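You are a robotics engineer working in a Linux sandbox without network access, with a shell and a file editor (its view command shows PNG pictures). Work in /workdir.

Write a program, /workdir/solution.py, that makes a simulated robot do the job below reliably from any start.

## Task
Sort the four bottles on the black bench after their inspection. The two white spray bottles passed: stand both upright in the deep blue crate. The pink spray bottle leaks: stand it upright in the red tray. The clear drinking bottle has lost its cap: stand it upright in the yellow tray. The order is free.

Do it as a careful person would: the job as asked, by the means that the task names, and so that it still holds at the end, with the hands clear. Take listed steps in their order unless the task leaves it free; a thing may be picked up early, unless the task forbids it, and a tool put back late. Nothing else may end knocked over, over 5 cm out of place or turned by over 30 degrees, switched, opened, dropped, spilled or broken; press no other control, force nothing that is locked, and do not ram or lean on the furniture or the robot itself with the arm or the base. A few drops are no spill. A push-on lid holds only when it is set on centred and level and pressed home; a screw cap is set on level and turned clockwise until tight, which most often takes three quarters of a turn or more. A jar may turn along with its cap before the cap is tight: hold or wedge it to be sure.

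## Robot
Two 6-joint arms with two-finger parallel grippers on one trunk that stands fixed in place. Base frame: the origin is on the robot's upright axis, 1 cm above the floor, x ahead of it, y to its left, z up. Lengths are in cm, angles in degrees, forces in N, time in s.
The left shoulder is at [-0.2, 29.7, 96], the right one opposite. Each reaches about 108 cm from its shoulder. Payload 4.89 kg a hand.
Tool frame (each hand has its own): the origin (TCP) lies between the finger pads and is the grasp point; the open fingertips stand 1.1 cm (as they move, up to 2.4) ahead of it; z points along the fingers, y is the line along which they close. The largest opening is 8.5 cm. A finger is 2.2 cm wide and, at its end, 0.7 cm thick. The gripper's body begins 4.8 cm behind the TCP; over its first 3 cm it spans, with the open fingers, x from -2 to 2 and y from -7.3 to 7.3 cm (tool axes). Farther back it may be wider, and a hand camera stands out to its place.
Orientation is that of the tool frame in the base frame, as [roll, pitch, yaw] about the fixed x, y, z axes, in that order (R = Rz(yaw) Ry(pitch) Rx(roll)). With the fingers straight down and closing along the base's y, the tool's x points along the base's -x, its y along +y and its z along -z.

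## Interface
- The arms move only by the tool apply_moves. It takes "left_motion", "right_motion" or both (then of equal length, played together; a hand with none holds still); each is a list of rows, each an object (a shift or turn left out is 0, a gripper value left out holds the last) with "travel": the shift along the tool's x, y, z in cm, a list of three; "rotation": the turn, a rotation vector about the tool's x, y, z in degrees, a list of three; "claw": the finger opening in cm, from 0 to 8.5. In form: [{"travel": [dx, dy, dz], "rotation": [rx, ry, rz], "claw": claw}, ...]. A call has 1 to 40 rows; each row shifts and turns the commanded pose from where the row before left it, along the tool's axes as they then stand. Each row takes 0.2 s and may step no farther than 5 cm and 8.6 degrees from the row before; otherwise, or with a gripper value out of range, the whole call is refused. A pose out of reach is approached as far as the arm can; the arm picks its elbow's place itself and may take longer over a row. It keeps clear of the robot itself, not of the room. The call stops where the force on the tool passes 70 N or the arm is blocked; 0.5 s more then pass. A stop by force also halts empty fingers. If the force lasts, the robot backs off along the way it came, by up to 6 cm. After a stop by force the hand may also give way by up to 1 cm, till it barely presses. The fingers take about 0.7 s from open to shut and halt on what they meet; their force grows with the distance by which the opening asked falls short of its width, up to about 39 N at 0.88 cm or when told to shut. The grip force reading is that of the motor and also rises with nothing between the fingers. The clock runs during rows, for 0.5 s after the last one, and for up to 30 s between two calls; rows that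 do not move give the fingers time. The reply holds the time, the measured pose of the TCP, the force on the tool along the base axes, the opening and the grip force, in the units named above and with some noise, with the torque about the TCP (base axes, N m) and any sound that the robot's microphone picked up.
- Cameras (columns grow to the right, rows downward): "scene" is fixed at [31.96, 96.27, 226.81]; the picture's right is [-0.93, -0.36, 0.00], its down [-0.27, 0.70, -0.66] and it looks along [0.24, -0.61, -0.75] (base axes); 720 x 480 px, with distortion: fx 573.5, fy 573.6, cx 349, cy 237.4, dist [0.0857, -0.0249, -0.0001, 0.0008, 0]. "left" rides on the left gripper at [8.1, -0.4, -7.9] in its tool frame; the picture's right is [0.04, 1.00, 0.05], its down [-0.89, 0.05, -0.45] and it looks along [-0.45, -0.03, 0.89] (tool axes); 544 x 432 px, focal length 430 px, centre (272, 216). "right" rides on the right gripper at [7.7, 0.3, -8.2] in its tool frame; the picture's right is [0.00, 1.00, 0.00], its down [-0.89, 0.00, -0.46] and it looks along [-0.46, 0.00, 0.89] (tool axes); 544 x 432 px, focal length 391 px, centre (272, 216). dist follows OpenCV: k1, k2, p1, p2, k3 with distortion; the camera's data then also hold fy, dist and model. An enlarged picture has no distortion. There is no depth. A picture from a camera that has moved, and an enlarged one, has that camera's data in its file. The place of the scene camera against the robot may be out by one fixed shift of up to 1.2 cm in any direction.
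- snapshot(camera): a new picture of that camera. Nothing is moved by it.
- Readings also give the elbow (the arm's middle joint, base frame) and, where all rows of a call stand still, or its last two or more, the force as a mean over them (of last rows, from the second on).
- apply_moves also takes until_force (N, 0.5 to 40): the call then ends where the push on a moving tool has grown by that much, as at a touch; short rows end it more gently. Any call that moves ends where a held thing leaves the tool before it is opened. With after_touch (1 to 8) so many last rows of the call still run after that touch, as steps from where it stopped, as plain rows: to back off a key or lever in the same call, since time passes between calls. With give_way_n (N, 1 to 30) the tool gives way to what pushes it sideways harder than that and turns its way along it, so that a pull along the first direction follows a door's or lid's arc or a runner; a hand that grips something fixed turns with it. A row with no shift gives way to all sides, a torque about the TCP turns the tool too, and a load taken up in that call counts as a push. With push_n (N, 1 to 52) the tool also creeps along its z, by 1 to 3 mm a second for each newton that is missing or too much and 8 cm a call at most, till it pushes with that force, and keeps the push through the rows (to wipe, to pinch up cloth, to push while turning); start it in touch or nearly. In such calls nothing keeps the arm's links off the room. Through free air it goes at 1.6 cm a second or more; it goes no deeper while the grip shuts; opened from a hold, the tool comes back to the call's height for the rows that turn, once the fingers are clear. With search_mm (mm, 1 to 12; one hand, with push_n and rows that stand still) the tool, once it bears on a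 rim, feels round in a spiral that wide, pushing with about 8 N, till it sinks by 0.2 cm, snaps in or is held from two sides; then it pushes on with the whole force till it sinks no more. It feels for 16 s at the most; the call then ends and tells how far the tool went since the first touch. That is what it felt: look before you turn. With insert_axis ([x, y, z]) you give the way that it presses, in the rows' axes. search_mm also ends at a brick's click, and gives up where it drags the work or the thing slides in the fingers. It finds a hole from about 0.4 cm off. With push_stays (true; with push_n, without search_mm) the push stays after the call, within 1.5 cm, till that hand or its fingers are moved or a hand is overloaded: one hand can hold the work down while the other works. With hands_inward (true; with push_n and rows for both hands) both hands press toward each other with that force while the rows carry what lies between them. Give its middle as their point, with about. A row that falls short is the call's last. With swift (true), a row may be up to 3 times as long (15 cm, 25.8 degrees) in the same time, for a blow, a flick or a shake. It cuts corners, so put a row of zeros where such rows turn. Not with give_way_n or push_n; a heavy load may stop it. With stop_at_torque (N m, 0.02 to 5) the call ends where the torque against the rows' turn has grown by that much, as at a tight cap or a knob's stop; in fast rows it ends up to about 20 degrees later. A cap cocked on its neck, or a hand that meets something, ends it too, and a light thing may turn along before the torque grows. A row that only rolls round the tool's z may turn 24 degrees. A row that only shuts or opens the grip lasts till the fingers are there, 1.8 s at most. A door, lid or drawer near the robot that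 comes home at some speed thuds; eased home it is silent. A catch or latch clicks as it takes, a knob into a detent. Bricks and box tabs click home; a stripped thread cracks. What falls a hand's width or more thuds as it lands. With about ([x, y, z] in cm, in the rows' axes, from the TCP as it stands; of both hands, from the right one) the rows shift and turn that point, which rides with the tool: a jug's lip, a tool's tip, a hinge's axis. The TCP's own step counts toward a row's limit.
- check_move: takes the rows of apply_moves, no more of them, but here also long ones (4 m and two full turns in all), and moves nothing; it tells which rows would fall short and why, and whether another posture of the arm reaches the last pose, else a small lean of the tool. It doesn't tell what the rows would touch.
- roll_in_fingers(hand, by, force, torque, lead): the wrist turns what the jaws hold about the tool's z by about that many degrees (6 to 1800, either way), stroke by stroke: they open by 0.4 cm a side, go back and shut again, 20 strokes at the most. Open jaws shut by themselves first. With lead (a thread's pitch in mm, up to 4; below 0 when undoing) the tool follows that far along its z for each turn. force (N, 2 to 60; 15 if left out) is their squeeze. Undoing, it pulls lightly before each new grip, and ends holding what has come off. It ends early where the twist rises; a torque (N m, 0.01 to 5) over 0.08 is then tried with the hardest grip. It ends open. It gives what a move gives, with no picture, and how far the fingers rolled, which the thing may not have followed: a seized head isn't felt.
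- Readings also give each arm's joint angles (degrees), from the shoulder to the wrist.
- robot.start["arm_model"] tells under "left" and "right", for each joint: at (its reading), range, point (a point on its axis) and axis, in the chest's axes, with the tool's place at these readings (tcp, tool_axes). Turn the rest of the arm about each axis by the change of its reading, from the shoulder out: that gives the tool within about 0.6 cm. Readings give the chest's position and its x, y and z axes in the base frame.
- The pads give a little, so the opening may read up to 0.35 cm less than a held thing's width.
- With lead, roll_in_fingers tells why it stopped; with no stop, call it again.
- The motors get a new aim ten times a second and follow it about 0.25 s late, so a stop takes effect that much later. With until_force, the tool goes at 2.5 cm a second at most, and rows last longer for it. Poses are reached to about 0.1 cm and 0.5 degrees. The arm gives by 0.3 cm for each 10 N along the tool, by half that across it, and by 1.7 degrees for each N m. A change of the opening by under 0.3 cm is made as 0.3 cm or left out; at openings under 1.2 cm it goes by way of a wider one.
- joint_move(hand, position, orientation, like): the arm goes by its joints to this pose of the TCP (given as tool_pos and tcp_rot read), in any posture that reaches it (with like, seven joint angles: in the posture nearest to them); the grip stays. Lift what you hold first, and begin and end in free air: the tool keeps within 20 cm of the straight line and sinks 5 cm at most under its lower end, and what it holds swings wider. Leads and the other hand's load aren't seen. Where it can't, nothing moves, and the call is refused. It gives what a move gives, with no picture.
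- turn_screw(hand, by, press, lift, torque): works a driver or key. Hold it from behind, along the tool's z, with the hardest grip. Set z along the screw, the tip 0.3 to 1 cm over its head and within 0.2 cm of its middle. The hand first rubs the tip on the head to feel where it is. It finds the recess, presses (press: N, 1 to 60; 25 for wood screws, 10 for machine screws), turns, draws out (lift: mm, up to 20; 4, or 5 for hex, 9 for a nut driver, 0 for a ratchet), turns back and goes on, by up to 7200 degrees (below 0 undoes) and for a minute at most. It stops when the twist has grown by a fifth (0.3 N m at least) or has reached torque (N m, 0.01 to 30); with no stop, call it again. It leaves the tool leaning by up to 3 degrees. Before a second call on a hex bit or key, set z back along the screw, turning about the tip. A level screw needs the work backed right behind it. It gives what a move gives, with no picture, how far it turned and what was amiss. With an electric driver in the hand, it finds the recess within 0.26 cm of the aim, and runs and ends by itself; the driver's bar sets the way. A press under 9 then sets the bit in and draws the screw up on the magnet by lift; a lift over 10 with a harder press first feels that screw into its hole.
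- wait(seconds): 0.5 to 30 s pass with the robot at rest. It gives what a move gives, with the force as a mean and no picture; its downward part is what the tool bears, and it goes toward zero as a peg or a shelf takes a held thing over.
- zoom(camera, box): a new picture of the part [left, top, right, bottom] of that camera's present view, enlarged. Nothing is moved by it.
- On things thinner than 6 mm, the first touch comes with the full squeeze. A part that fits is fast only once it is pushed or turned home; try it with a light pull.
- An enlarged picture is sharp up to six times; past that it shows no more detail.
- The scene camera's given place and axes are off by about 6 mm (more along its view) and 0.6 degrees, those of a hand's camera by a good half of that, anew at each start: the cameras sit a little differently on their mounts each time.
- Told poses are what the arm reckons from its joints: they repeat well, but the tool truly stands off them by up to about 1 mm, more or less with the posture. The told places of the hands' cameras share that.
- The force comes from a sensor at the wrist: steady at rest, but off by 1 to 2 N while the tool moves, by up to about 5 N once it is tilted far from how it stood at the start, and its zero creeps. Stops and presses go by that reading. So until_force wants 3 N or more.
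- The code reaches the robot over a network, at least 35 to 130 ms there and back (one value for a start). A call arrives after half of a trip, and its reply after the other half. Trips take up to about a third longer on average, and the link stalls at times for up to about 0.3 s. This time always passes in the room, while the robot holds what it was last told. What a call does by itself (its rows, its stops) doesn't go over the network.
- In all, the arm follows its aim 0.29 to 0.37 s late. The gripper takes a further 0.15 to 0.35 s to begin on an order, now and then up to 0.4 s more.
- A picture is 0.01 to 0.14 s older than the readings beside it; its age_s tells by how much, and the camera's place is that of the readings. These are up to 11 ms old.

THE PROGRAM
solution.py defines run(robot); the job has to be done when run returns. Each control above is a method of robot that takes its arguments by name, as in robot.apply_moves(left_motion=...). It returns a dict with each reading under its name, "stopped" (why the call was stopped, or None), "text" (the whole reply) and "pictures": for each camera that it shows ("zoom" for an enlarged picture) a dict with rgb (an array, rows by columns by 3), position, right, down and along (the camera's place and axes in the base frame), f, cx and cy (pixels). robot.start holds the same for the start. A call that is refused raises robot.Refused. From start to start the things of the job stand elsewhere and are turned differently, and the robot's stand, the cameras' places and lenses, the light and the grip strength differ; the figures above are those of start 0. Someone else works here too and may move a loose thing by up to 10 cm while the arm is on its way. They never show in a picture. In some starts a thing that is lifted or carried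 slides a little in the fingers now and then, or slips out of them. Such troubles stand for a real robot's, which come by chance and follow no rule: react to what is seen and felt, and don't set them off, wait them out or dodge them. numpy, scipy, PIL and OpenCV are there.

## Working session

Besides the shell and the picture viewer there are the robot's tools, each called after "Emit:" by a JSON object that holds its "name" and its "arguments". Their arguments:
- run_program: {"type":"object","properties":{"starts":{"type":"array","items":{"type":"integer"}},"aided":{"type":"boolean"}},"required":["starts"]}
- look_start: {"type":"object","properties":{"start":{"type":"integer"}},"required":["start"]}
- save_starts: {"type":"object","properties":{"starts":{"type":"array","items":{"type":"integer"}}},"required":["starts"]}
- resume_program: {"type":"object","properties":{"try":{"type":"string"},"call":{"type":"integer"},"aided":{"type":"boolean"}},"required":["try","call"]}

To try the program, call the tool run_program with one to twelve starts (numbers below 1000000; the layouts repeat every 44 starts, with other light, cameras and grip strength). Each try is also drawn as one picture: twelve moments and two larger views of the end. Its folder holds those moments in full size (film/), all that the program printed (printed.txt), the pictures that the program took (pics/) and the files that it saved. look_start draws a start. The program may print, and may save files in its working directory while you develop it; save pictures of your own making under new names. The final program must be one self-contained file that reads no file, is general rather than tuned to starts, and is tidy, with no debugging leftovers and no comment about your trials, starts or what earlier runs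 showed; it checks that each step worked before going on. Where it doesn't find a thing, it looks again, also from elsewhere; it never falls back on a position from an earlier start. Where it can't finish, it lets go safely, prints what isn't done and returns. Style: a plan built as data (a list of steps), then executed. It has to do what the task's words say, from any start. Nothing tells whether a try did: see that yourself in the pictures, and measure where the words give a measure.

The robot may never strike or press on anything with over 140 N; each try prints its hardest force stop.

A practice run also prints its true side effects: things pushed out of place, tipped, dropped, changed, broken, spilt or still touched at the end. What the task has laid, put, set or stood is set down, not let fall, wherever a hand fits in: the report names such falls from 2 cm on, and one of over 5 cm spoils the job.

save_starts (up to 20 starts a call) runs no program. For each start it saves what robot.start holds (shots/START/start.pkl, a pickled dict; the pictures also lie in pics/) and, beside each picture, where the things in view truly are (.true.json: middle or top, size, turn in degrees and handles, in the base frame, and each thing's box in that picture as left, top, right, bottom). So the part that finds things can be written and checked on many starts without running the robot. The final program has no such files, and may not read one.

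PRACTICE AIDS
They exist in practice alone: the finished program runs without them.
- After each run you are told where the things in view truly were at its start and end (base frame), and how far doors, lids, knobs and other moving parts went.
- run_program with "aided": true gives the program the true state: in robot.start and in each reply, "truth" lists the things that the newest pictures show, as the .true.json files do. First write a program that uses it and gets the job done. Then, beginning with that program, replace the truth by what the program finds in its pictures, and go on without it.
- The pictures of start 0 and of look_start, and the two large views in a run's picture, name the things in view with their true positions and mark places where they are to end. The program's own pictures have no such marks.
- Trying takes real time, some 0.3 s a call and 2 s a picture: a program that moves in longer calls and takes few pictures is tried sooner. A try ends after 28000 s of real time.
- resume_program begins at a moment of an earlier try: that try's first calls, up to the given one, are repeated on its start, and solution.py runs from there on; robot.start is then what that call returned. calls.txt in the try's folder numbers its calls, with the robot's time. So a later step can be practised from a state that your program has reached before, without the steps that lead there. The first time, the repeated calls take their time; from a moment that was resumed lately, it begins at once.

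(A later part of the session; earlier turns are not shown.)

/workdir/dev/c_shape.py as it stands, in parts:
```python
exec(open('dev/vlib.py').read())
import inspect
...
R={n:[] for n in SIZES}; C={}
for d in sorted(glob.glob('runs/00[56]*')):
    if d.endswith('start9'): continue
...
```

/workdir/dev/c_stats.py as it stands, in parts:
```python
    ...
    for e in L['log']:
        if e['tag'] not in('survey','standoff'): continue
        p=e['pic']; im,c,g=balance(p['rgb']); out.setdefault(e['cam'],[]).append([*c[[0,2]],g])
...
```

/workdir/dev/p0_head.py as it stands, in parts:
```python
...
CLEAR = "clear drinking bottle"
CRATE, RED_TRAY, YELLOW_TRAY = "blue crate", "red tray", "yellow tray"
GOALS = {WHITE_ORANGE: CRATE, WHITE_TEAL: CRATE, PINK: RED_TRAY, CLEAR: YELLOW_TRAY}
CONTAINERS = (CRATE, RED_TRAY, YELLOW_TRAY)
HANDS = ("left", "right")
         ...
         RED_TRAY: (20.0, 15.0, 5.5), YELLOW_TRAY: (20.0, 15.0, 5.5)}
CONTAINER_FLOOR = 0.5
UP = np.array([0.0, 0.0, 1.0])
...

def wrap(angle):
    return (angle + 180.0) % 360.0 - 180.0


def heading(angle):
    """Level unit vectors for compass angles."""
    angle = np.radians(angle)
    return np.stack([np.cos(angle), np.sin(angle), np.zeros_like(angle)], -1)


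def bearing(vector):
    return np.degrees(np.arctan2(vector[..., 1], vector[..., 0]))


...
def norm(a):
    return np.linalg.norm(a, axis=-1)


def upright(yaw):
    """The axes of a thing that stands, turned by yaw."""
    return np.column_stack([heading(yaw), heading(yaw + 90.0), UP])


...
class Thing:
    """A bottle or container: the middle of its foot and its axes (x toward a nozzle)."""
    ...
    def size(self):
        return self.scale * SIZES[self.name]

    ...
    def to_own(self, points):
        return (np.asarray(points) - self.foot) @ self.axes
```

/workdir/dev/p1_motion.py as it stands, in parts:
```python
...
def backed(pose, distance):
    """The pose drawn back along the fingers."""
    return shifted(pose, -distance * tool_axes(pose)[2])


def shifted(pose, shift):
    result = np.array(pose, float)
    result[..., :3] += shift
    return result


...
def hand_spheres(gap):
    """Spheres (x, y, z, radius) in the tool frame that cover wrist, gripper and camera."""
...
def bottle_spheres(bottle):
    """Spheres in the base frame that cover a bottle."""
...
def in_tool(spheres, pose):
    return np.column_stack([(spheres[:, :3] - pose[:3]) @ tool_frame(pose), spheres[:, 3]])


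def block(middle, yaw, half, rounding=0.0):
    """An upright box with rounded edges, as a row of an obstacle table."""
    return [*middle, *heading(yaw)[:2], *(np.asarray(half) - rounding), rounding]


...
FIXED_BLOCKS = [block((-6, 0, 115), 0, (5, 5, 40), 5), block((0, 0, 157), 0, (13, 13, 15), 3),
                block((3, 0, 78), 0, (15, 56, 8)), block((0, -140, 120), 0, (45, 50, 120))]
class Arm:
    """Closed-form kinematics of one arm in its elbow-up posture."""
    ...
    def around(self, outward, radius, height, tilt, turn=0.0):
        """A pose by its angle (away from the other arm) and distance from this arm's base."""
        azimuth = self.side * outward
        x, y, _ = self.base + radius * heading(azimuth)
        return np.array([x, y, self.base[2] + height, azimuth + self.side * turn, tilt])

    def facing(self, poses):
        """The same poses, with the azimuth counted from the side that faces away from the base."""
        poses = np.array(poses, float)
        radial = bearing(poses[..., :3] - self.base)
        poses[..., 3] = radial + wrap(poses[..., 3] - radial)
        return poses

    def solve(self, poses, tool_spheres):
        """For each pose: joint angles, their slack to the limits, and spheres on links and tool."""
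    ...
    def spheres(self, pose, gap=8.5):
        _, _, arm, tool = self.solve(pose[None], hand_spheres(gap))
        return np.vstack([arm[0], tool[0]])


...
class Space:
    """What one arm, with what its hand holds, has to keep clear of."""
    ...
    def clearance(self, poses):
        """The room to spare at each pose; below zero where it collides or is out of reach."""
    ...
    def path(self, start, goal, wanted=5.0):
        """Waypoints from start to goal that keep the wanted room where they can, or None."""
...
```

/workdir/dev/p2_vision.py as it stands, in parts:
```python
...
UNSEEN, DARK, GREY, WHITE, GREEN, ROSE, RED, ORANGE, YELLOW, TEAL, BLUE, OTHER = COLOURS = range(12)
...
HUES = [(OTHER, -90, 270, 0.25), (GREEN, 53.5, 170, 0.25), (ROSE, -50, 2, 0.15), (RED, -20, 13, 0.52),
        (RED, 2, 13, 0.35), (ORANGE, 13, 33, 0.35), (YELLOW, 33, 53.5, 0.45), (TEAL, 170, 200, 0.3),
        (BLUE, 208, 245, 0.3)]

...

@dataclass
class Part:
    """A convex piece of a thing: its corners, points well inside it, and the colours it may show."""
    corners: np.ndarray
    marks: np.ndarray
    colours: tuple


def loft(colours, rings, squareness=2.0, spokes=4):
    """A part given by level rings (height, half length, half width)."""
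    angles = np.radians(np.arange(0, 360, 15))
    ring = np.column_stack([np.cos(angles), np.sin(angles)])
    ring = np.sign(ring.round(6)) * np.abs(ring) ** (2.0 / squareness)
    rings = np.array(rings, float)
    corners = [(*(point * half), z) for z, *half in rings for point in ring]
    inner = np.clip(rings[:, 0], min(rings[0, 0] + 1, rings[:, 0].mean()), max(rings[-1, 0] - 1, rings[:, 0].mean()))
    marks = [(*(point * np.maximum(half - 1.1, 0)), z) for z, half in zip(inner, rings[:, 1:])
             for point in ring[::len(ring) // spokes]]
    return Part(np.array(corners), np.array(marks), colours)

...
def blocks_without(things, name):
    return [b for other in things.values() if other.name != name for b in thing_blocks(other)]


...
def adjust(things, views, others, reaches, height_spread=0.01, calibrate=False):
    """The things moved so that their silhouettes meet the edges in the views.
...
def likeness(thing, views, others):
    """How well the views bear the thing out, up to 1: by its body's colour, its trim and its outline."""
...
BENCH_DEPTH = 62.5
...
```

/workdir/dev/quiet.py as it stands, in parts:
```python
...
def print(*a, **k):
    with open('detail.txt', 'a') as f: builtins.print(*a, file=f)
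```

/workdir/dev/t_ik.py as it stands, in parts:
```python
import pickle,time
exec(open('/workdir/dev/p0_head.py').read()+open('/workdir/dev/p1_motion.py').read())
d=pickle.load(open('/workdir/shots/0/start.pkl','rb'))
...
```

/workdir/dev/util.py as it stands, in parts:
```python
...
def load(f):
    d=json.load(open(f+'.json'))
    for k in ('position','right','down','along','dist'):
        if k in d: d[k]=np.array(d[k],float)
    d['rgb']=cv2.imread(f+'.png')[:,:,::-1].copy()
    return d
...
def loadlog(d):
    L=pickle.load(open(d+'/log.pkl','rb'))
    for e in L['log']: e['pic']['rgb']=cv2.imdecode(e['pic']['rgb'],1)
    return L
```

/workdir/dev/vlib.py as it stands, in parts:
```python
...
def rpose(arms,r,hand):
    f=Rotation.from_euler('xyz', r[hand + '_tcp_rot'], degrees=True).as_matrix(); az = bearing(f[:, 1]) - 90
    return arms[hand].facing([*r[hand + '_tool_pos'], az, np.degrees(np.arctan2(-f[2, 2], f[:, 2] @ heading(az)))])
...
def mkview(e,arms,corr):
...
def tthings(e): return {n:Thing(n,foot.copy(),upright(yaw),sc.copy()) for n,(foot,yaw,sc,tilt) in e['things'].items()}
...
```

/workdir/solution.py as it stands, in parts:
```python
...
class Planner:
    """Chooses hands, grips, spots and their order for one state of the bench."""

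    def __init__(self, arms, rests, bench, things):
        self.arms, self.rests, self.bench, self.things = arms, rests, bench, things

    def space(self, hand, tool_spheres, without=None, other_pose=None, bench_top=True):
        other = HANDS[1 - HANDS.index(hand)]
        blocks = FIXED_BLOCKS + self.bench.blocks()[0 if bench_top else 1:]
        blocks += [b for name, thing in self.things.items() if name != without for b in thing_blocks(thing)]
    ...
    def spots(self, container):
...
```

View /workdir/dev/v.png

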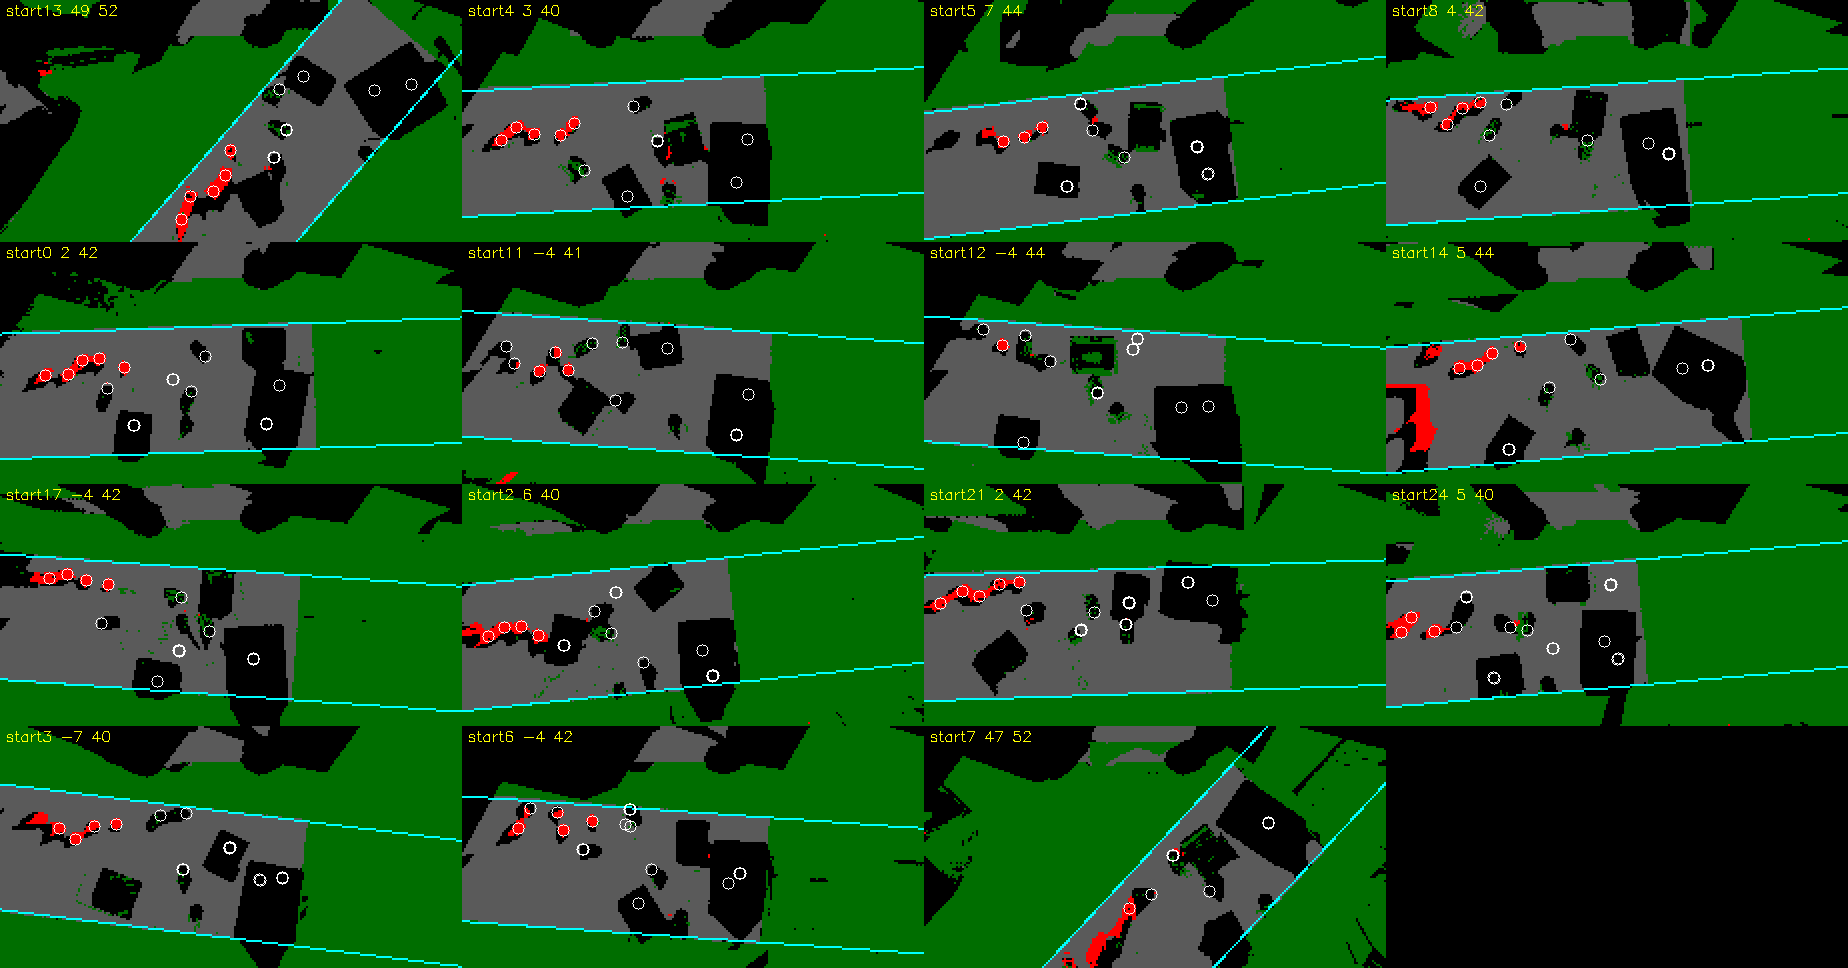

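```bash
cd /workdir && python3 - <<'E'
s=open('/workdir/dev/p2_vision.py').read()
s=s.replace("""(YELLOW, 33, 53.5, 0.45), (TEAL, 170, 200, 0.3),
        (BLUE""","""(YELLOW, 33, 53.5, 0.45), (YELLOW, 33, 62, 0.78),
        (TEAL, 170, 200, 0.3), (BLUE""")
open('/workdir/dev/p2_vision.py','w').write(s)
E
cat > /tmp/a.py <<'E'
exec(open('dev/vlib.py').read())
A={}
for d in sorted(glob.glob('runs/00[56]*')):
    L=loadlog(d); arms={h:Arm(h,L['start']) for h in HANDS}; corr={c:np.zeros(6) for c in('left','right','scene')}
    E=[e for e in L['log'] if e['tag']=='survey']
    V=[mkview(e,arms,corr) for e in E]; th=tthings(E[0])
    found={k.name:k for k in adjust(list(th.values()),V,{},(3,2,1.2,0.8,0.5,0.5),2,True)}; dz=found[CRATE].foot[2]-th[CRATE].foot[2]
    for i,e in enumerate(L['log']):
        if e['tag']=='standoff' and e['cam']!='scene':
            t=tthings(e); p=rpose(arms,e['r'],e['cam']); n=min(GOALS,key=lambda n:norm((t[n].foot-backed(p,-10)[:3])[:2]))
            v=[mkview(L['log'][i+k],arms,corr) for k in(0,2,4) if i+k<len(L['log'])]; sc=mkview(L['log'][i-1],arms,corr)
            g=replace(t[n],foot=t[n].foot+(0.4,-0.4,dz))
            for tag,vs in (('so',v[:1]),('so+scene',[v[0],sc]),('so+half',v[:2]),('at',v[2:])):
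                o=adjust([g],vs,t,(1.5,0.8,0.5,0.3),0.2)[0]
                A.setdefault((n==CLEAR,tag),[]).append([*((o.foot-t[n].foot)@upright(p[3])),0 if n==CLEAR else wrap(o.yaw-t[n].yaw),likeness(o,vs,t)])
for k,a in A.items(): a=np.array(a); print(k,len(a),'mean',a.mean(0),'std',a.std(0),'max',np.abs(a).max(0)[:4],'min like',np.sort(a[:,4])[:4])
arm=arms['left']
for t in (60,70,80,90,100,110):
    print(t,[max([h for h in range(30,80) if arm.solve(arm.around(0,r,h,t)[None],hand_spheres(8))[1][0]>6] or [0]) for r in (25,30,35,40,45,50,55,60,65,70,75)])
E
python3 /tmp/a.py
```

```text
(False, 'so') 60 mean [-0.09 -0.07  0.13  0.43  0.19] std [0.26 0.13 0.13 1.49 0.24] max [ 0.6   0.36  0.36 11.1 ] min like [0. 0. 0. 0.]
(False, 'so+scene') 60 mean [-0.08 -0.07  0.13  0.24  0.63] std [0.17 0.13 0.13 0.83 0.24] max [0.58 0.34 0.39 4.51] min like [0. 0. 0. 0.]
(False, 'so+half') 60 mean [-0.07 -0.07  0.13  0.17  0.2 ] std [0.21 0.13 0.13 0.53 0.24] max [0.53 0.38 0.38 1.42] min like [0. 0. 0. 0.]
(False, 'at') 60 mean [-0.01 -0.07  0.15  0.02  0.21] std [0.25 0.14 0.15 4.41 0.25] max [ 0.78  0.42  0.42 20.03] min like [-0.42  0.    0.    0.  ]
(True, 'so') 15 mean [ 0.09 -0.03  0.17  0.    0.63] std [0.37 0.1  0.17 0.   0.08] max [1.11 0.27 0.39 0.  ] min like [0.42 0.52 0.54 0.55]
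(True, 'so+scene') 15 mean [-0.02 -0.03  0.17  0.    0.67] std [0.19 0.1  0.17 0.   0.1 ] max [0.35 0.25 0.4  0.  ] min like [0.41 0.54 0.6  0.61]
(True, 'so+half') 15 mean [-0.08 -0.03  0.22  0.    0.69] std [0.21 0.1  0.17 0.   0.07] max [0.45 0.28 0.48 0.  ] min like [0.5  0.61 0.62 0.62]
(True, 'at') 15 mean [-0.11 -0.03  0.23  0.    0.66] std [0.3  0.1  0.17 0.   0.19] max [0.73 0.25 0.49 0.  ] min like [0.05 0.41 0.59 0.59]
60 [0, 0, 63, 62, 61, 59, 57, 55, 52, 48, 44]
70 [0, 0, 59, 58, 57, 55, 52, 50, 46, 42, 38]
80 [0, 57, 56, 54, 52, 50, 48, 45, 41, 37, 31]
90 [55, 54, 53, 51, 49, 46, 43, 40, 35, 30, 0]
100 [53, 52, 50, 48, 45, 42, 39, 35, 30, 0, 0]
110 [51, 50, 47, 45, 42, 39, 34, 30, 0, 0, 0]
```

```bash
cd /workdir && cp dev/p3_plan.py dev/old_plan.py && cat > dev/p3_plan.py <<'E'
# ---------------------------------------------------------------- planning

AZIMUTHS = np.arange(-180.0, 180.0, 15.0)
PAD_AHEAD = 0.7       # the middle of the shut pads lies this far ahead of the TCP
STAND_OFF = 10.0      # the hand comes in, and leaves, straight over this distance
SAG = 3.0             # a bottle that has slid in the fingers hangs lower by up to this much
LIFT = 7.0


@dataclass(frozen=True)
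class Grip:
    """A way to hold a bottle: how high, how far turned from the nozzle's line, and how steeply."""
    height: float
    turn: float
    tilt: float
    opening: float
    risk: float

    def pose(self, feet, azimuths):
        """The tool's poses on bottles that stand at these feet."""
        azimuths = np.asarray(azimuths, float)[..., None]
        poses = np.zeros(np.broadcast_shapes(np.shape(feet)[:-1], azimuths.shape[:-1]) + (5,))
        poses[..., :3], poses[..., 3:4], poses[..., 4] = feet + UP * self.height, azimuths, self.tilt
        return backed(poses, PAD_AHEAD)

    def azimuths(self, bottle):
        return AZIMUTHS if bottle.name == CLEAR else bottle.yaw + self.turn + np.array([0.0, 180.0])

    def laden(self, name):
        """Spheres in the tool frame that cover the hand and the bottle, either way round."""
        one, other = (bottle_spheres(Thing(name, np.zeros(3), upright(self.turn + half))) for half in (0.0, 180.0))
        sagged = one[one[:, 2] < 3] - (0, 0, SAG, 0)
        cover = np.unique(np.vstack([one, other, sagged]).round(3), axis=0)
        return np.vstack([hand_spheres(3.0), in_tool(cover, self.pose(np.zeros(3), 0.0))])


# A spray bottle is safest held by its neck from the side, with its head resting above the fingers.
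# Where that is out of reach it is held by the flat sides of its head.
SPRAY_GRIPS = ([Grip(height, 90.0, tilt, 4.7, risk) for height, tilt, risk in
                ((19.1, 22.0, 0.5), (19.1, 30.0, 0.1), (19.5, 38.0, 0.0), (19.5, 46.0, 0.1))]
               + [Grip(25.0, 0.0, tilt, 7.0, 3.0) for tilt in (28.0, 42.0, 58.0, 78.0)])
NECK_GRIPS = [Grip(19.8, 0.0, tilt, 7.0, risk) for tilt, risk in
              ((20.0, 3.6), (28.0, 3.3), (36.0, 3.1), (45.0, 3.0), (55.0, 3.0), (67.0, 3.2), (82.0, 3.4))]


def grips_for(name):
    return NECK_GRIPS if name == CLEAR else SPRAY_GRIPS


@dataclass
class Move:
    """One bottle taken by one hand to a spot in a container or on the bare bench."""
    bottle: str
    hand: str
    grip: Grip
    azimuth: float
    spot: np.ndarray
    end_azimuth: float
    cost: float

    def outcome(self, bottle):
        return replace(bottle, foot=self.spot, axes=upright(bottle.yaw + self.end_azimuth - self.azimuth))


@dataclass
class Planner:
    """Chooses hands, grips, spots and their order for one state of the bench."""
    arms: dict
    rests: dict
    bench: Bench
    things: dict
    failures: list

    def space(self, hand, tool_spheres, without=None, other_pose=None, bench_top=True):
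        other = other_hand(hand)
        blocks = FIXED_BLOCKS + self.bench.blocks()[0 if bench_top else 1:] + blocks_without(self.things, without)
        other_pose = self.rests[other] if other_pose is None else other_pose
        return Space(self.arms[hand], blocks, self.arms[other].spheres(other_pose), tool_spheres)

    def rise_at(self, foot):
        """How far a bottle is raised to get clear of this place."""
        container = container_at(self.things, foot)
        return LIFT + (self.things[container].size[2] if container else 0.0)

    def spots_in(self, container, half=0):
        """Places for a bottle in a container, or in one half of it."""
        thing = self.things[container]
        places = [(0, 0), (-2, 0), (2, 0)]
        if container == CRATE:
            along, across = thing.size[:2] / 2 - 9.0
            places = [(x * along, y * across) for x in (-1, -0.6, 0, 0.6, 1) for y in (-1, 0, 1)
                      if x * half > 0 or not half]
        return np.array([thing.foot + thing.axes @ (x, y, CONTAINER_FLOOR) for x, y in places])

    def bare_spots(self):
        return np.array([spot for spot in self.bench.bare if not container_at(self.things, spot, -6.0)]).reshape(-1, 3)

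    def strain_at(self, hand, name, grip, feet, azimuths):
        """How awkward it is to take or leave the bottle, by foot and azimuth; infinite if impossible."""
        if not len(feet):
            return np.zeros((0, len(azimuths)))
        arm, rise = self.arms[hand], self.rise_at(feet[0])
        empty = self.space(hand, hand_spheres(grip.opening), name)
        laden = self.space(hand, grip.laden(name), name, bench_top=False)
        poses = arm.facing(grip.pose(feet[:, None], azimuths))
        sideways = np.abs(poses[..., 3] - bearing(poses[..., :3] - arm.base))
        room = np.where(sideways < 130, 9.0, -1.0)
        for space, up, back in ((laden, 0, 0), (laden, rise, 0), (laden, rise / 2, 0),
                                (empty, 0, STAND_OFF), (empty, 0, STAND_OFF / 2), (empty, 0, 0)):
            good = room > LEAST_ROOM
            room[good] = np.minimum(room[good], space.clearance(backed(shifted(poses[good], UP * up), back)))
        return tightness(room) + 0.4 * (sideways / 90.0) ** 2

    def strains(self, name, feet):
        """The strain at these feet by hand, grip, foot and azimuth."""
        return np.array([[self.strain_at(hand, name, grip, feet, AZIMUTHS) for grip in grips_for(name)]
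                         for hand in HANDS])

    def risks(self, name):
        """What speaks against each hand and grip for this bottle."""
        return np.array([[1.5 + grip.risk + 3.0 * self.failures.count((name, hand, grip)) for grip in grips_for(name)]
                         for hand in HANDS])

    def pickups(self, name):
        """For each hand and grip, the least strain of taking the bottle where it stands, and its azimuth."""
        bottle = self.things[name]
        best = [[min(zip(self.strain_at(hand, name, grip, bottle.foot[None], grip.azimuths(bottle))[0],
                         grip.azimuths(bottle))) for grip in grips_for(name)] for hand in HANDS]
        return np.moveaxis(np.array(best), 2, 0)

    def hover(self, hand, grip, foot, azimuth):
        return self.arms[hand].facing(shifted(grip.pose(foot, azimuth), UP * self.rise_at(foot)))

    def best_move(self, name, spots, costs, ahead=0.0):
        """The cheapest move to one of the spots that has a free way, or None."""
        strains, azimuths = self.pickups(name)
        costs = costs + strains[..., None, None]
        for _ in range(4):
            if not np.isfinite(costs + ahead).any():
                break
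            side, style, spot, turn = best = np.unravel_index(np.argmin(costs + ahead), costs.shape)
            hand, grip = HANDS[side], grips_for(name)[style]
            start = self.hover(hand, grip, self.things[name].foot, azimuths[side, style])
            if self.space(hand, grip.laden(name), name).path(start, self.hover(hand, grip, spots[spot], AZIMUTHS[turn])):
                return Move(name, hand, grip, azimuths[side, style], spots[spot], AZIMUTHS[turn], costs[best])
            costs[side, style] = np.inf
        return None

    def after(self, moves):
        things = dict(self.things)
        for move in moves:
            things[move.bottle] = move.outcome(things[move.bottle])
        return replace(self, things=things)

    def route(self, name, spots):
        """The moves that bring a bottle home: one, or two with a change of hand or grip on the bench."""
        risks = self.risks(name)[..., None, None]
        home = self.strains(name, spots) + risks
        direct = self.best_move(name, spots, home)
        options = [[direct]] if direct else []
        worth_a_stop = not direct or direct.cost > home.min() + 0.7 * risks.min() + 0.5
        if worth_a_stop and np.isfinite(home.min()) and np.isfinite(self.pickups(name)[0].min()):
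            stops = self.strains(name, self.bare_spots())
            onward = self.onward(name, stops + home.min((2, 3), keepdims=True))
            first = self.best_move(name, self.bare_spots(), stops + 0.7 * risks, onward)
            second = first and self.after([first]).best_move(name, spots, home)
            options += [[first, second]] if second else []
        return min(options, key=total_cost, default=[])

    @staticmethod
    def onward(name, costs):
        """From the costs of taking a bottle on from a stop: the least that follows each way of leaving it there."""
        if name == CLEAR:
            return costs.min((0, 1, 3), keepdims=True)
        turns = [int(grip.turn / 15.0) for grip in SPRAY_GRIPS]
        by_yaw = np.min([np.roll(cost, -turn - half, -1) for cost, turn in zip(costs.min(0), turns)
                         for half in (0, len(AZIMUTHS) // 2)], 0)
        return np.array([np.roll(by_yaw, turn, -1) for turn in turns])

    def order(self, names, effort=30):
        """Moves for as many of these bottles as can be reached, in an order that leaves room for all."""
        best, searched = [], 0

        def rank(moves):
            return -len({move.bottle for move in moves}), total_cost(moves)

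        def extend(moves, left):
            nonlocal best, searched
            best = min(best, moves, key=rank)
            planner = self.after(moves)
            halves = (-1, 1) if sum(GOALS[name] == CRATE for name in left) > 1 else (0,)
            wishes = [(name, planner.spots_in(GOALS[name], half)) for name in left
                      for half in (halves if GOALS[name] == CRATE else (0,))]
            searched += len(wishes)
            for route in sorted(filter(None, (planner.route(*wish) for wish in wishes)), key=total_cost):
                if searched > (effort if rank(best)[0] == -len(names) else 3 * effort):
                    break
                extend(moves + route, [name for name in left if name != route[0].bottle])

        extend([], names)
        return best


LEAST_ROOM = 0.3


def tightness(room):
    return np.where(room > LEAST_ROOM, 6.0 * np.clip(1.0 - room / 3.5, 0, 1) ** 2 + 0.3 * (1.0 - room / 9.0), np.inf)


def total_cost(moves):
    return sum(move.cost for move in moves)


E
python3 - <<'E'
s=open('/workdir/dev/p0_head.py').read()
s=s.replace("CONTAINER_FLOOR = 0.5","CONTAINER_FLOOR = 0.4")
s=s.replace('''def wrap(angle):''','''def other_hand(hand):
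    return HANDS[1 - HANDS.index(hand)]


def wrap(angle):''')
s=s.rstrip('\n')+'''


def container_at(things, foot, margin=0.0):
    """The name of the container that this point lies in by the margin, or None."""
    for name in CONTAINERS:
        if name in things and np.all(np.abs(things[name].to_own(foot)[:2]) < things[name].size[:2] / 2 - margin):
            return name
    return None


'''
open('/workdir/dev/p0_head.py','w').write(s)
s=open('/workdir/dev/p2_vision.py').read()
s+='''

@dataclass
class Bench:
    """The bench top: its height, the direction from its front to its back, and its front edge."""
    height: float
    facing: float
    front: float
    bare: np.ndarray      # places with bare top all round
    clutter: list

    def blocks(self):
        inward = heading(self.facing)
        top = block(inward * (self.front + 50) + UP * (self.height - 25), self.facing, (50, 300, 25))
        curtain = block(inward * (self.front + BENCH_DEPTH + 26) + UP * 150, self.facing, (20, 300, 150))
        return [top, curtain] + self.clutter


'''
open('/workdir/dev/p2_vision.py','w').write(s)
E
cat dev/t_plan.py; python3 -c "
import json;d=json.load(open('shots/7/pics/000_scene.true.json'));print(str(d)[:900])"; ls shots/7/pics
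```

```text
import pickle,time,json,sys
exec(''.join(open(f'/workdir/dev/{p}.py').read() for p in ('p0_head','p1_motion','p3_plan','truth')))
short={PINK:'pink',WHITE_ORANGE:'oran',WHITE_TEAL:'teal',CLEAR:'clear'}
for s in map(int,sys.argv[1:]):
    d=pickle.load(open(f'/workdir/shots/{s}/start.pkl','rb'))
    th=truth_things(json.load(open(f'/workdir/shots/{s}/pics/000_scene.true.json'))['things'])
    arms={h:Arm(h,d) for h in HANDS}
    rests={h:arms[h].around(20,36,44,88) for h in HANDS}
    t=time.time()
    ms=Planner(arms,rests,truth_bench(th),th).order(list(GOALS))
    print(s,f'{time.time()-t:.0f}s',' | '.join(f'{short[m.bottle]} {m.hand[0]} t{m.tilt:.0f} a{wrap(m.azimuth):.0f}>{m.end_azimuth:.0f} {"" if m.container else "RELAY"} {m.merit:.1f}' for m in ms),flush=True)
{'time_s': 0.0, 'things': [{'name': 'spray bottle', 'centre': [79.2, 44.4, 111.9], 'size': [11.1, 5.8, 27.0], 'yaw': 140.0, 'tilt': 0, 'foot_top_z': [98.4, 125.4], 'box': [278, 179, 305, 287]}, {'name': 'parts tray', 'centre': [105.0, 51.8, 101.2], 'size': [20.0, 15.0, 5.5], 'yaw': -151.0, 'tilt': 0, 'foot_top_z': [98.4, 103.9], 'box': [178, 198, 271, 260]}, {'name': 'spray bottle', 'centre': [83.4, 9.4, 111.9], 'size': [11.1, 5.8, 27.0], 'yaw': -93.0, 'tilt': 0, 'foot_top_z': [98.4, 125.4], 'box': [374, 139, 410, 229]}, {'name': 'grey tote', 'centre': [47.6, 68.1, 107.3], 'size': [39.2, 29.4, 17.7], 'yaw': 56.0, 'tilt': 0, 'foot_top_z': [98.4, 116.1], 'box': [150, 287, 359, 447]}, {'name': 'spray bottle', 'centre': [67.6, 25.2, 111.9], 'size': [11.1, 5.8, 27.0], 'yaw': 20.0, 'tilt': 0, 'foot_top_z': [98.4, 125.4], 'box': [359, 184, 399, 280]}, {'name': 'water bottle', 'centre': [86.6, 7
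000_left.json
000_left.png
000_left.true.json
000_right.json
000_right.png
000_right.true.json
000_scene.json
000_scene.png
000_scene.true.json
```

```bash
cd /workdir && ls runs/006_start9 runs/009_start9; grep -h -E "^ +(at|lifted|over|down) " runs/006_start{0,21}/detail.txt | cut -c1-110 | head -36; sed -n 1,60p dev/exp2.py | cut -c1-200; head -30 runs/009_start9/detail.txt | cut -c1-200
```

```text
runs/006_start9:
calls.txt
detail.txt
film
film.png
log.pkl
pics
printed.txt
solution.py

runs/009_start9:
calls.txt
detail.txt
film
film.png
pics
printed.txt
solution.py
   at 60.3 off [-0. -0.  0.] tilt 0 h 0.0 gap 7.04 g 0.0 Fz -0.9
   lifted 64.3 off [-0.   0.1 -0.1] tilt 0 h 5.0 gap 2.39 g 39.0 Fz -9.6
   over 68.7 off [-0. -0. -0.] tilt 0 h 9.5 gap 2.39 g 38.6 Fz -8.4
   down 73.3 off [-0.   0.1 -0. ] tilt 0 h 0.4 gap 2.39 g 38.8 Fz -6.4
   at 85.3 off [ 0.  0. -0.] tilt 0 h 0.0 gap 7.07 g 0.1 Fz -0.1
   lifted 89.4 off [ 0.   0.  -0.6] tilt 0 h 4.4 gap 2.67 g 38.9 Fz -5.5
   over 95.7 off [ 0.1 -0.  -0.6] tilt 0 h 8.9 gap 2.67 g 38.4 Fz -4.8
   down 100.2 off [ 0.  -0.  -0.6] tilt 0 h 0.4 gap 2.67 g 39.0 Fz -2.1
   at 114.3 off [-0.  0.  0.] tilt 0 h 0.0 gap 7.04 g 0.0 Fz -0.8
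   lifted 119.1 off [0.  0.1 0.1] tilt 0 h 5.1 gap 2.39 g 38.1 Fz -9.0
   over 124.2 off [ 0.1 -0.   0.1] tilt 0 h 5.0 gap 2.39 g 39.0 Fz -8.3
   down 128.6 off [0. 0. 0.] tilt 0 h 0.0 gap 2.39 g 39.0 Fz -6.3
   at 145.7 off [-0. -0.  0.] tilt 0 h 0.0 gap 7.04 g 0.0 Fz -0.5
   lifted 149.7 off [ 0.  -0.  -0.1] tilt 0 h 4.8 gap 2.39 g 38.6 Fz -8.9
   over 155.7 off [ 0.1  0.  -0.1] tilt 0 h 21.0 gap 2.39 g 38.9 Fz -8.3
   down 161.5 off [-0.  0. -0.] tilt 0 h 0.4 gap 2.39 g 38.8 Fz -6.3
   at 174.3 off [0. 0. 0.] tilt 0 h 0.0 gap 7.07 g 0.0 Fz -0.7
   lifted 178.1 off [-0.1 -0.  -0.1] tilt 1 h 4.9 gap 2.39 g 38.9 Fz -9.1
   over 183.7 off [-0.  0.  0.] tilt 0 h 21.1 gap 2.39 g 38.6 Fz -8.7
   down 189.6 off [-0.1 -0.   0. ] tilt 0 h 0.4 gap 2.39 g 38.6 Fz -5.7
   at 58.7 off [-0. -0. -0.] tilt 0 h 0.0 gap 6.99 g 0.0 Fz 0.1
   lifted 62.8 off [-0.  -0.2 -0.7] tilt 1 h 4.3 gap 2.69 g 36.0 Fz -5.5
   over 67.9 off [-0.  -0.2 -1.6] tilt 1 h 7.9 gap 2.56 g 36.1 Fz -5.0
   down 72.0 off [-0.  -0.1 -1.6] tilt 1 h 0.4 gap 2.56 g 35.3 Fz -2.6
   at 84.5 off [ 0.  0. -0.] tilt 0 h 0.0 gap 6.99 g 0.1 Fz -0.1
   lifted 88.3 off [ 0.  -0.  -0.1] tilt 0 h 4.9 gap 2.39 g 35.7 Fz -8.5
   over 91.7 off [ 0.1  0.1 -0. ] tilt 1 h 9.5 gap 2.39 g 36.2 Fz -8.5
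   down 96.4 off [ 0.1 -0.  -0. ] tilt 1 h 0.4 gap 2.39 g 35.8 Fz -5.9
   at 113.4 off [ 0.  0. -0.] tilt 0 h 0.0 gap 7.03 g 0.1 Fz -0.3
   lifted 117.4 off [ 0.1 -0.  -0. ] tilt 0 h 5.0 gap 2.39 g 35.4 Fz -9.0
   over 123.7 off [ 0.2 -0.  -0.5] tilt 1 h 20.8 gap 2.39 g 35.8 Fz -8.2
   down 129.5 off [ 0.1 -0.1 -0.5] tilt 0 h 0.4 gap 2.39 g 36.1 Fz -6.4
   at 143.8 off [-0.  0. -0.] tilt 0 h 0.0 gap 7.08 g 0.0 Fz -0.1
   lifted 147.7 off [ 0.1 -0.1 -0.1] tilt 0 h 4.9 gap 2.39 g 35.9 Fz -9.3
   over 151.7 off [ 0.  -0.1  0. ] tilt 0 h 5.0 gap 2.39 g 35.9 Fz -8.3
   down 156.0 off [ 0.1 -0.  -0. ] tilt 0 h 0.0 gap 2.39 g 35.5 Fz -6.1
def run(robot):
    j = Job(robot)
    for h in HANDS: j.travel(h, j.rests[h])
    key=int(round(j.things[CLEAR].foot[0]))
    def state(tag):
        j.things.update(truth_things(j.r['truth'], j.things)); b=j.things[name]; p=j.pose(hand)
        o=((b.to_base((0,0,z))-backed(p,-ahead)[:3])@upright(p[3])).round(1)
        return f"{tag}{o} t{b.tilt} gap{j.r[hand+'_finger_gap']}" if norm(o)>0.35 or tag else '.'
    for name,turn,tilt,z,ahead,gap,n in SERIES[key]:
        def gp(b,az): return arm.facing(backed(grip_pose(b.to_base((0,0,z)), az, tilt),ahead-PAD_AHEAD))
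        b=j.things[name]; best=(-9,)
        if b.tilt>5: continue
        for hand in HANDS:
            arm=j.arms[hand]; sp=j.planner().space(hand,hand_spheres(gap),name)
            for az in (np.arange(-180.,180,5) if name==CLEAR else [b.yaw+turn,b.yaw-turn]):
                g=gp(b,az); best=max(best,(sp.clearance(np.array([g,backed(g,8),shifted(g,UP*10)])).min(),hand,az))
        c,hand,az=best; arm=j.arms[hand]
        print('\n',name,turn,tilt,z,hand,round(c,1),round(az))
        if c<0.3: continue
        other=HANDS[1-HANDS.index(hand)]
        j.travel(other,j.rests[other])
        j.call(hand,[{'claw':gap}])
        for k in range(n):
            b=j.things[name]
            if b.tilt>5: break
            g=gp(b,az)
            if k==0: j.travel(hand, backed(g,8)); home=g
            j.go(hand,[g],3); j.call(hand,[{'claw':0}])
            if k==0: print(state('shut'),j.r[hand+'_wrist_force'],end=' '); robot.snapshot(camera=hand); robot.snapshot(camera='scene')
            try:
                j.go(hand,[shifted(g,UP*10),shifted(home,UP*8)],3); print(state(''),end=' ')
                p=j.pose(hand); j.go(hand,[shifted(p,-UP*(j.things[name].foot[2]-j.bench.height+0.1))],3)
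            except Setback: print(state('LOST'),end=' ')
            j.call(hand,[{'claw':gap}]); state('')
        p=j.pose(hand); q=p.copy(); q[2]=home[2]
        if j.things[name].tilt<5: j.go(hand,[q,backed(q,8)],3)
        j.travel(hand,j.rests[hand])
SERIES={97:[(CLEAR,0,30,9.5,0.3,8.5,16),(PINK,0,36,19.0,1.2,6,12),(WHITE_TEAL,60,45,19.3,1.0,4.5,0)],
 76:[(CLEAR,0,36,11.5,0.3,8.5,14),(WHITE_TEAL,0,45,19.2,1.2,6,14),(PINK,180,30,19.2,1.2,6,4)],
 95:[(CLEAR,0,45,16.5,0.7,8.5,14),(WHITE_TEAL,180,36,19.2,1.3,6,4),(WHITE_ORANGE,25,36,19.2,1.2,7,12)],
 75:[(CLEAR,0,45,18.5,0.7,8.5,14),(PINK,0,28,19.0,1.1,6,8),(PINK,35,45,19.2,1.2,7,8)]}

 clear drinking bottle 0 30 9.5 right -1.0 175

 pink spray bottle 0 36 19.0 right 0.2 -43

 white spray bottle with the teal collar 60 45 19.3 right 1.8 -41
```

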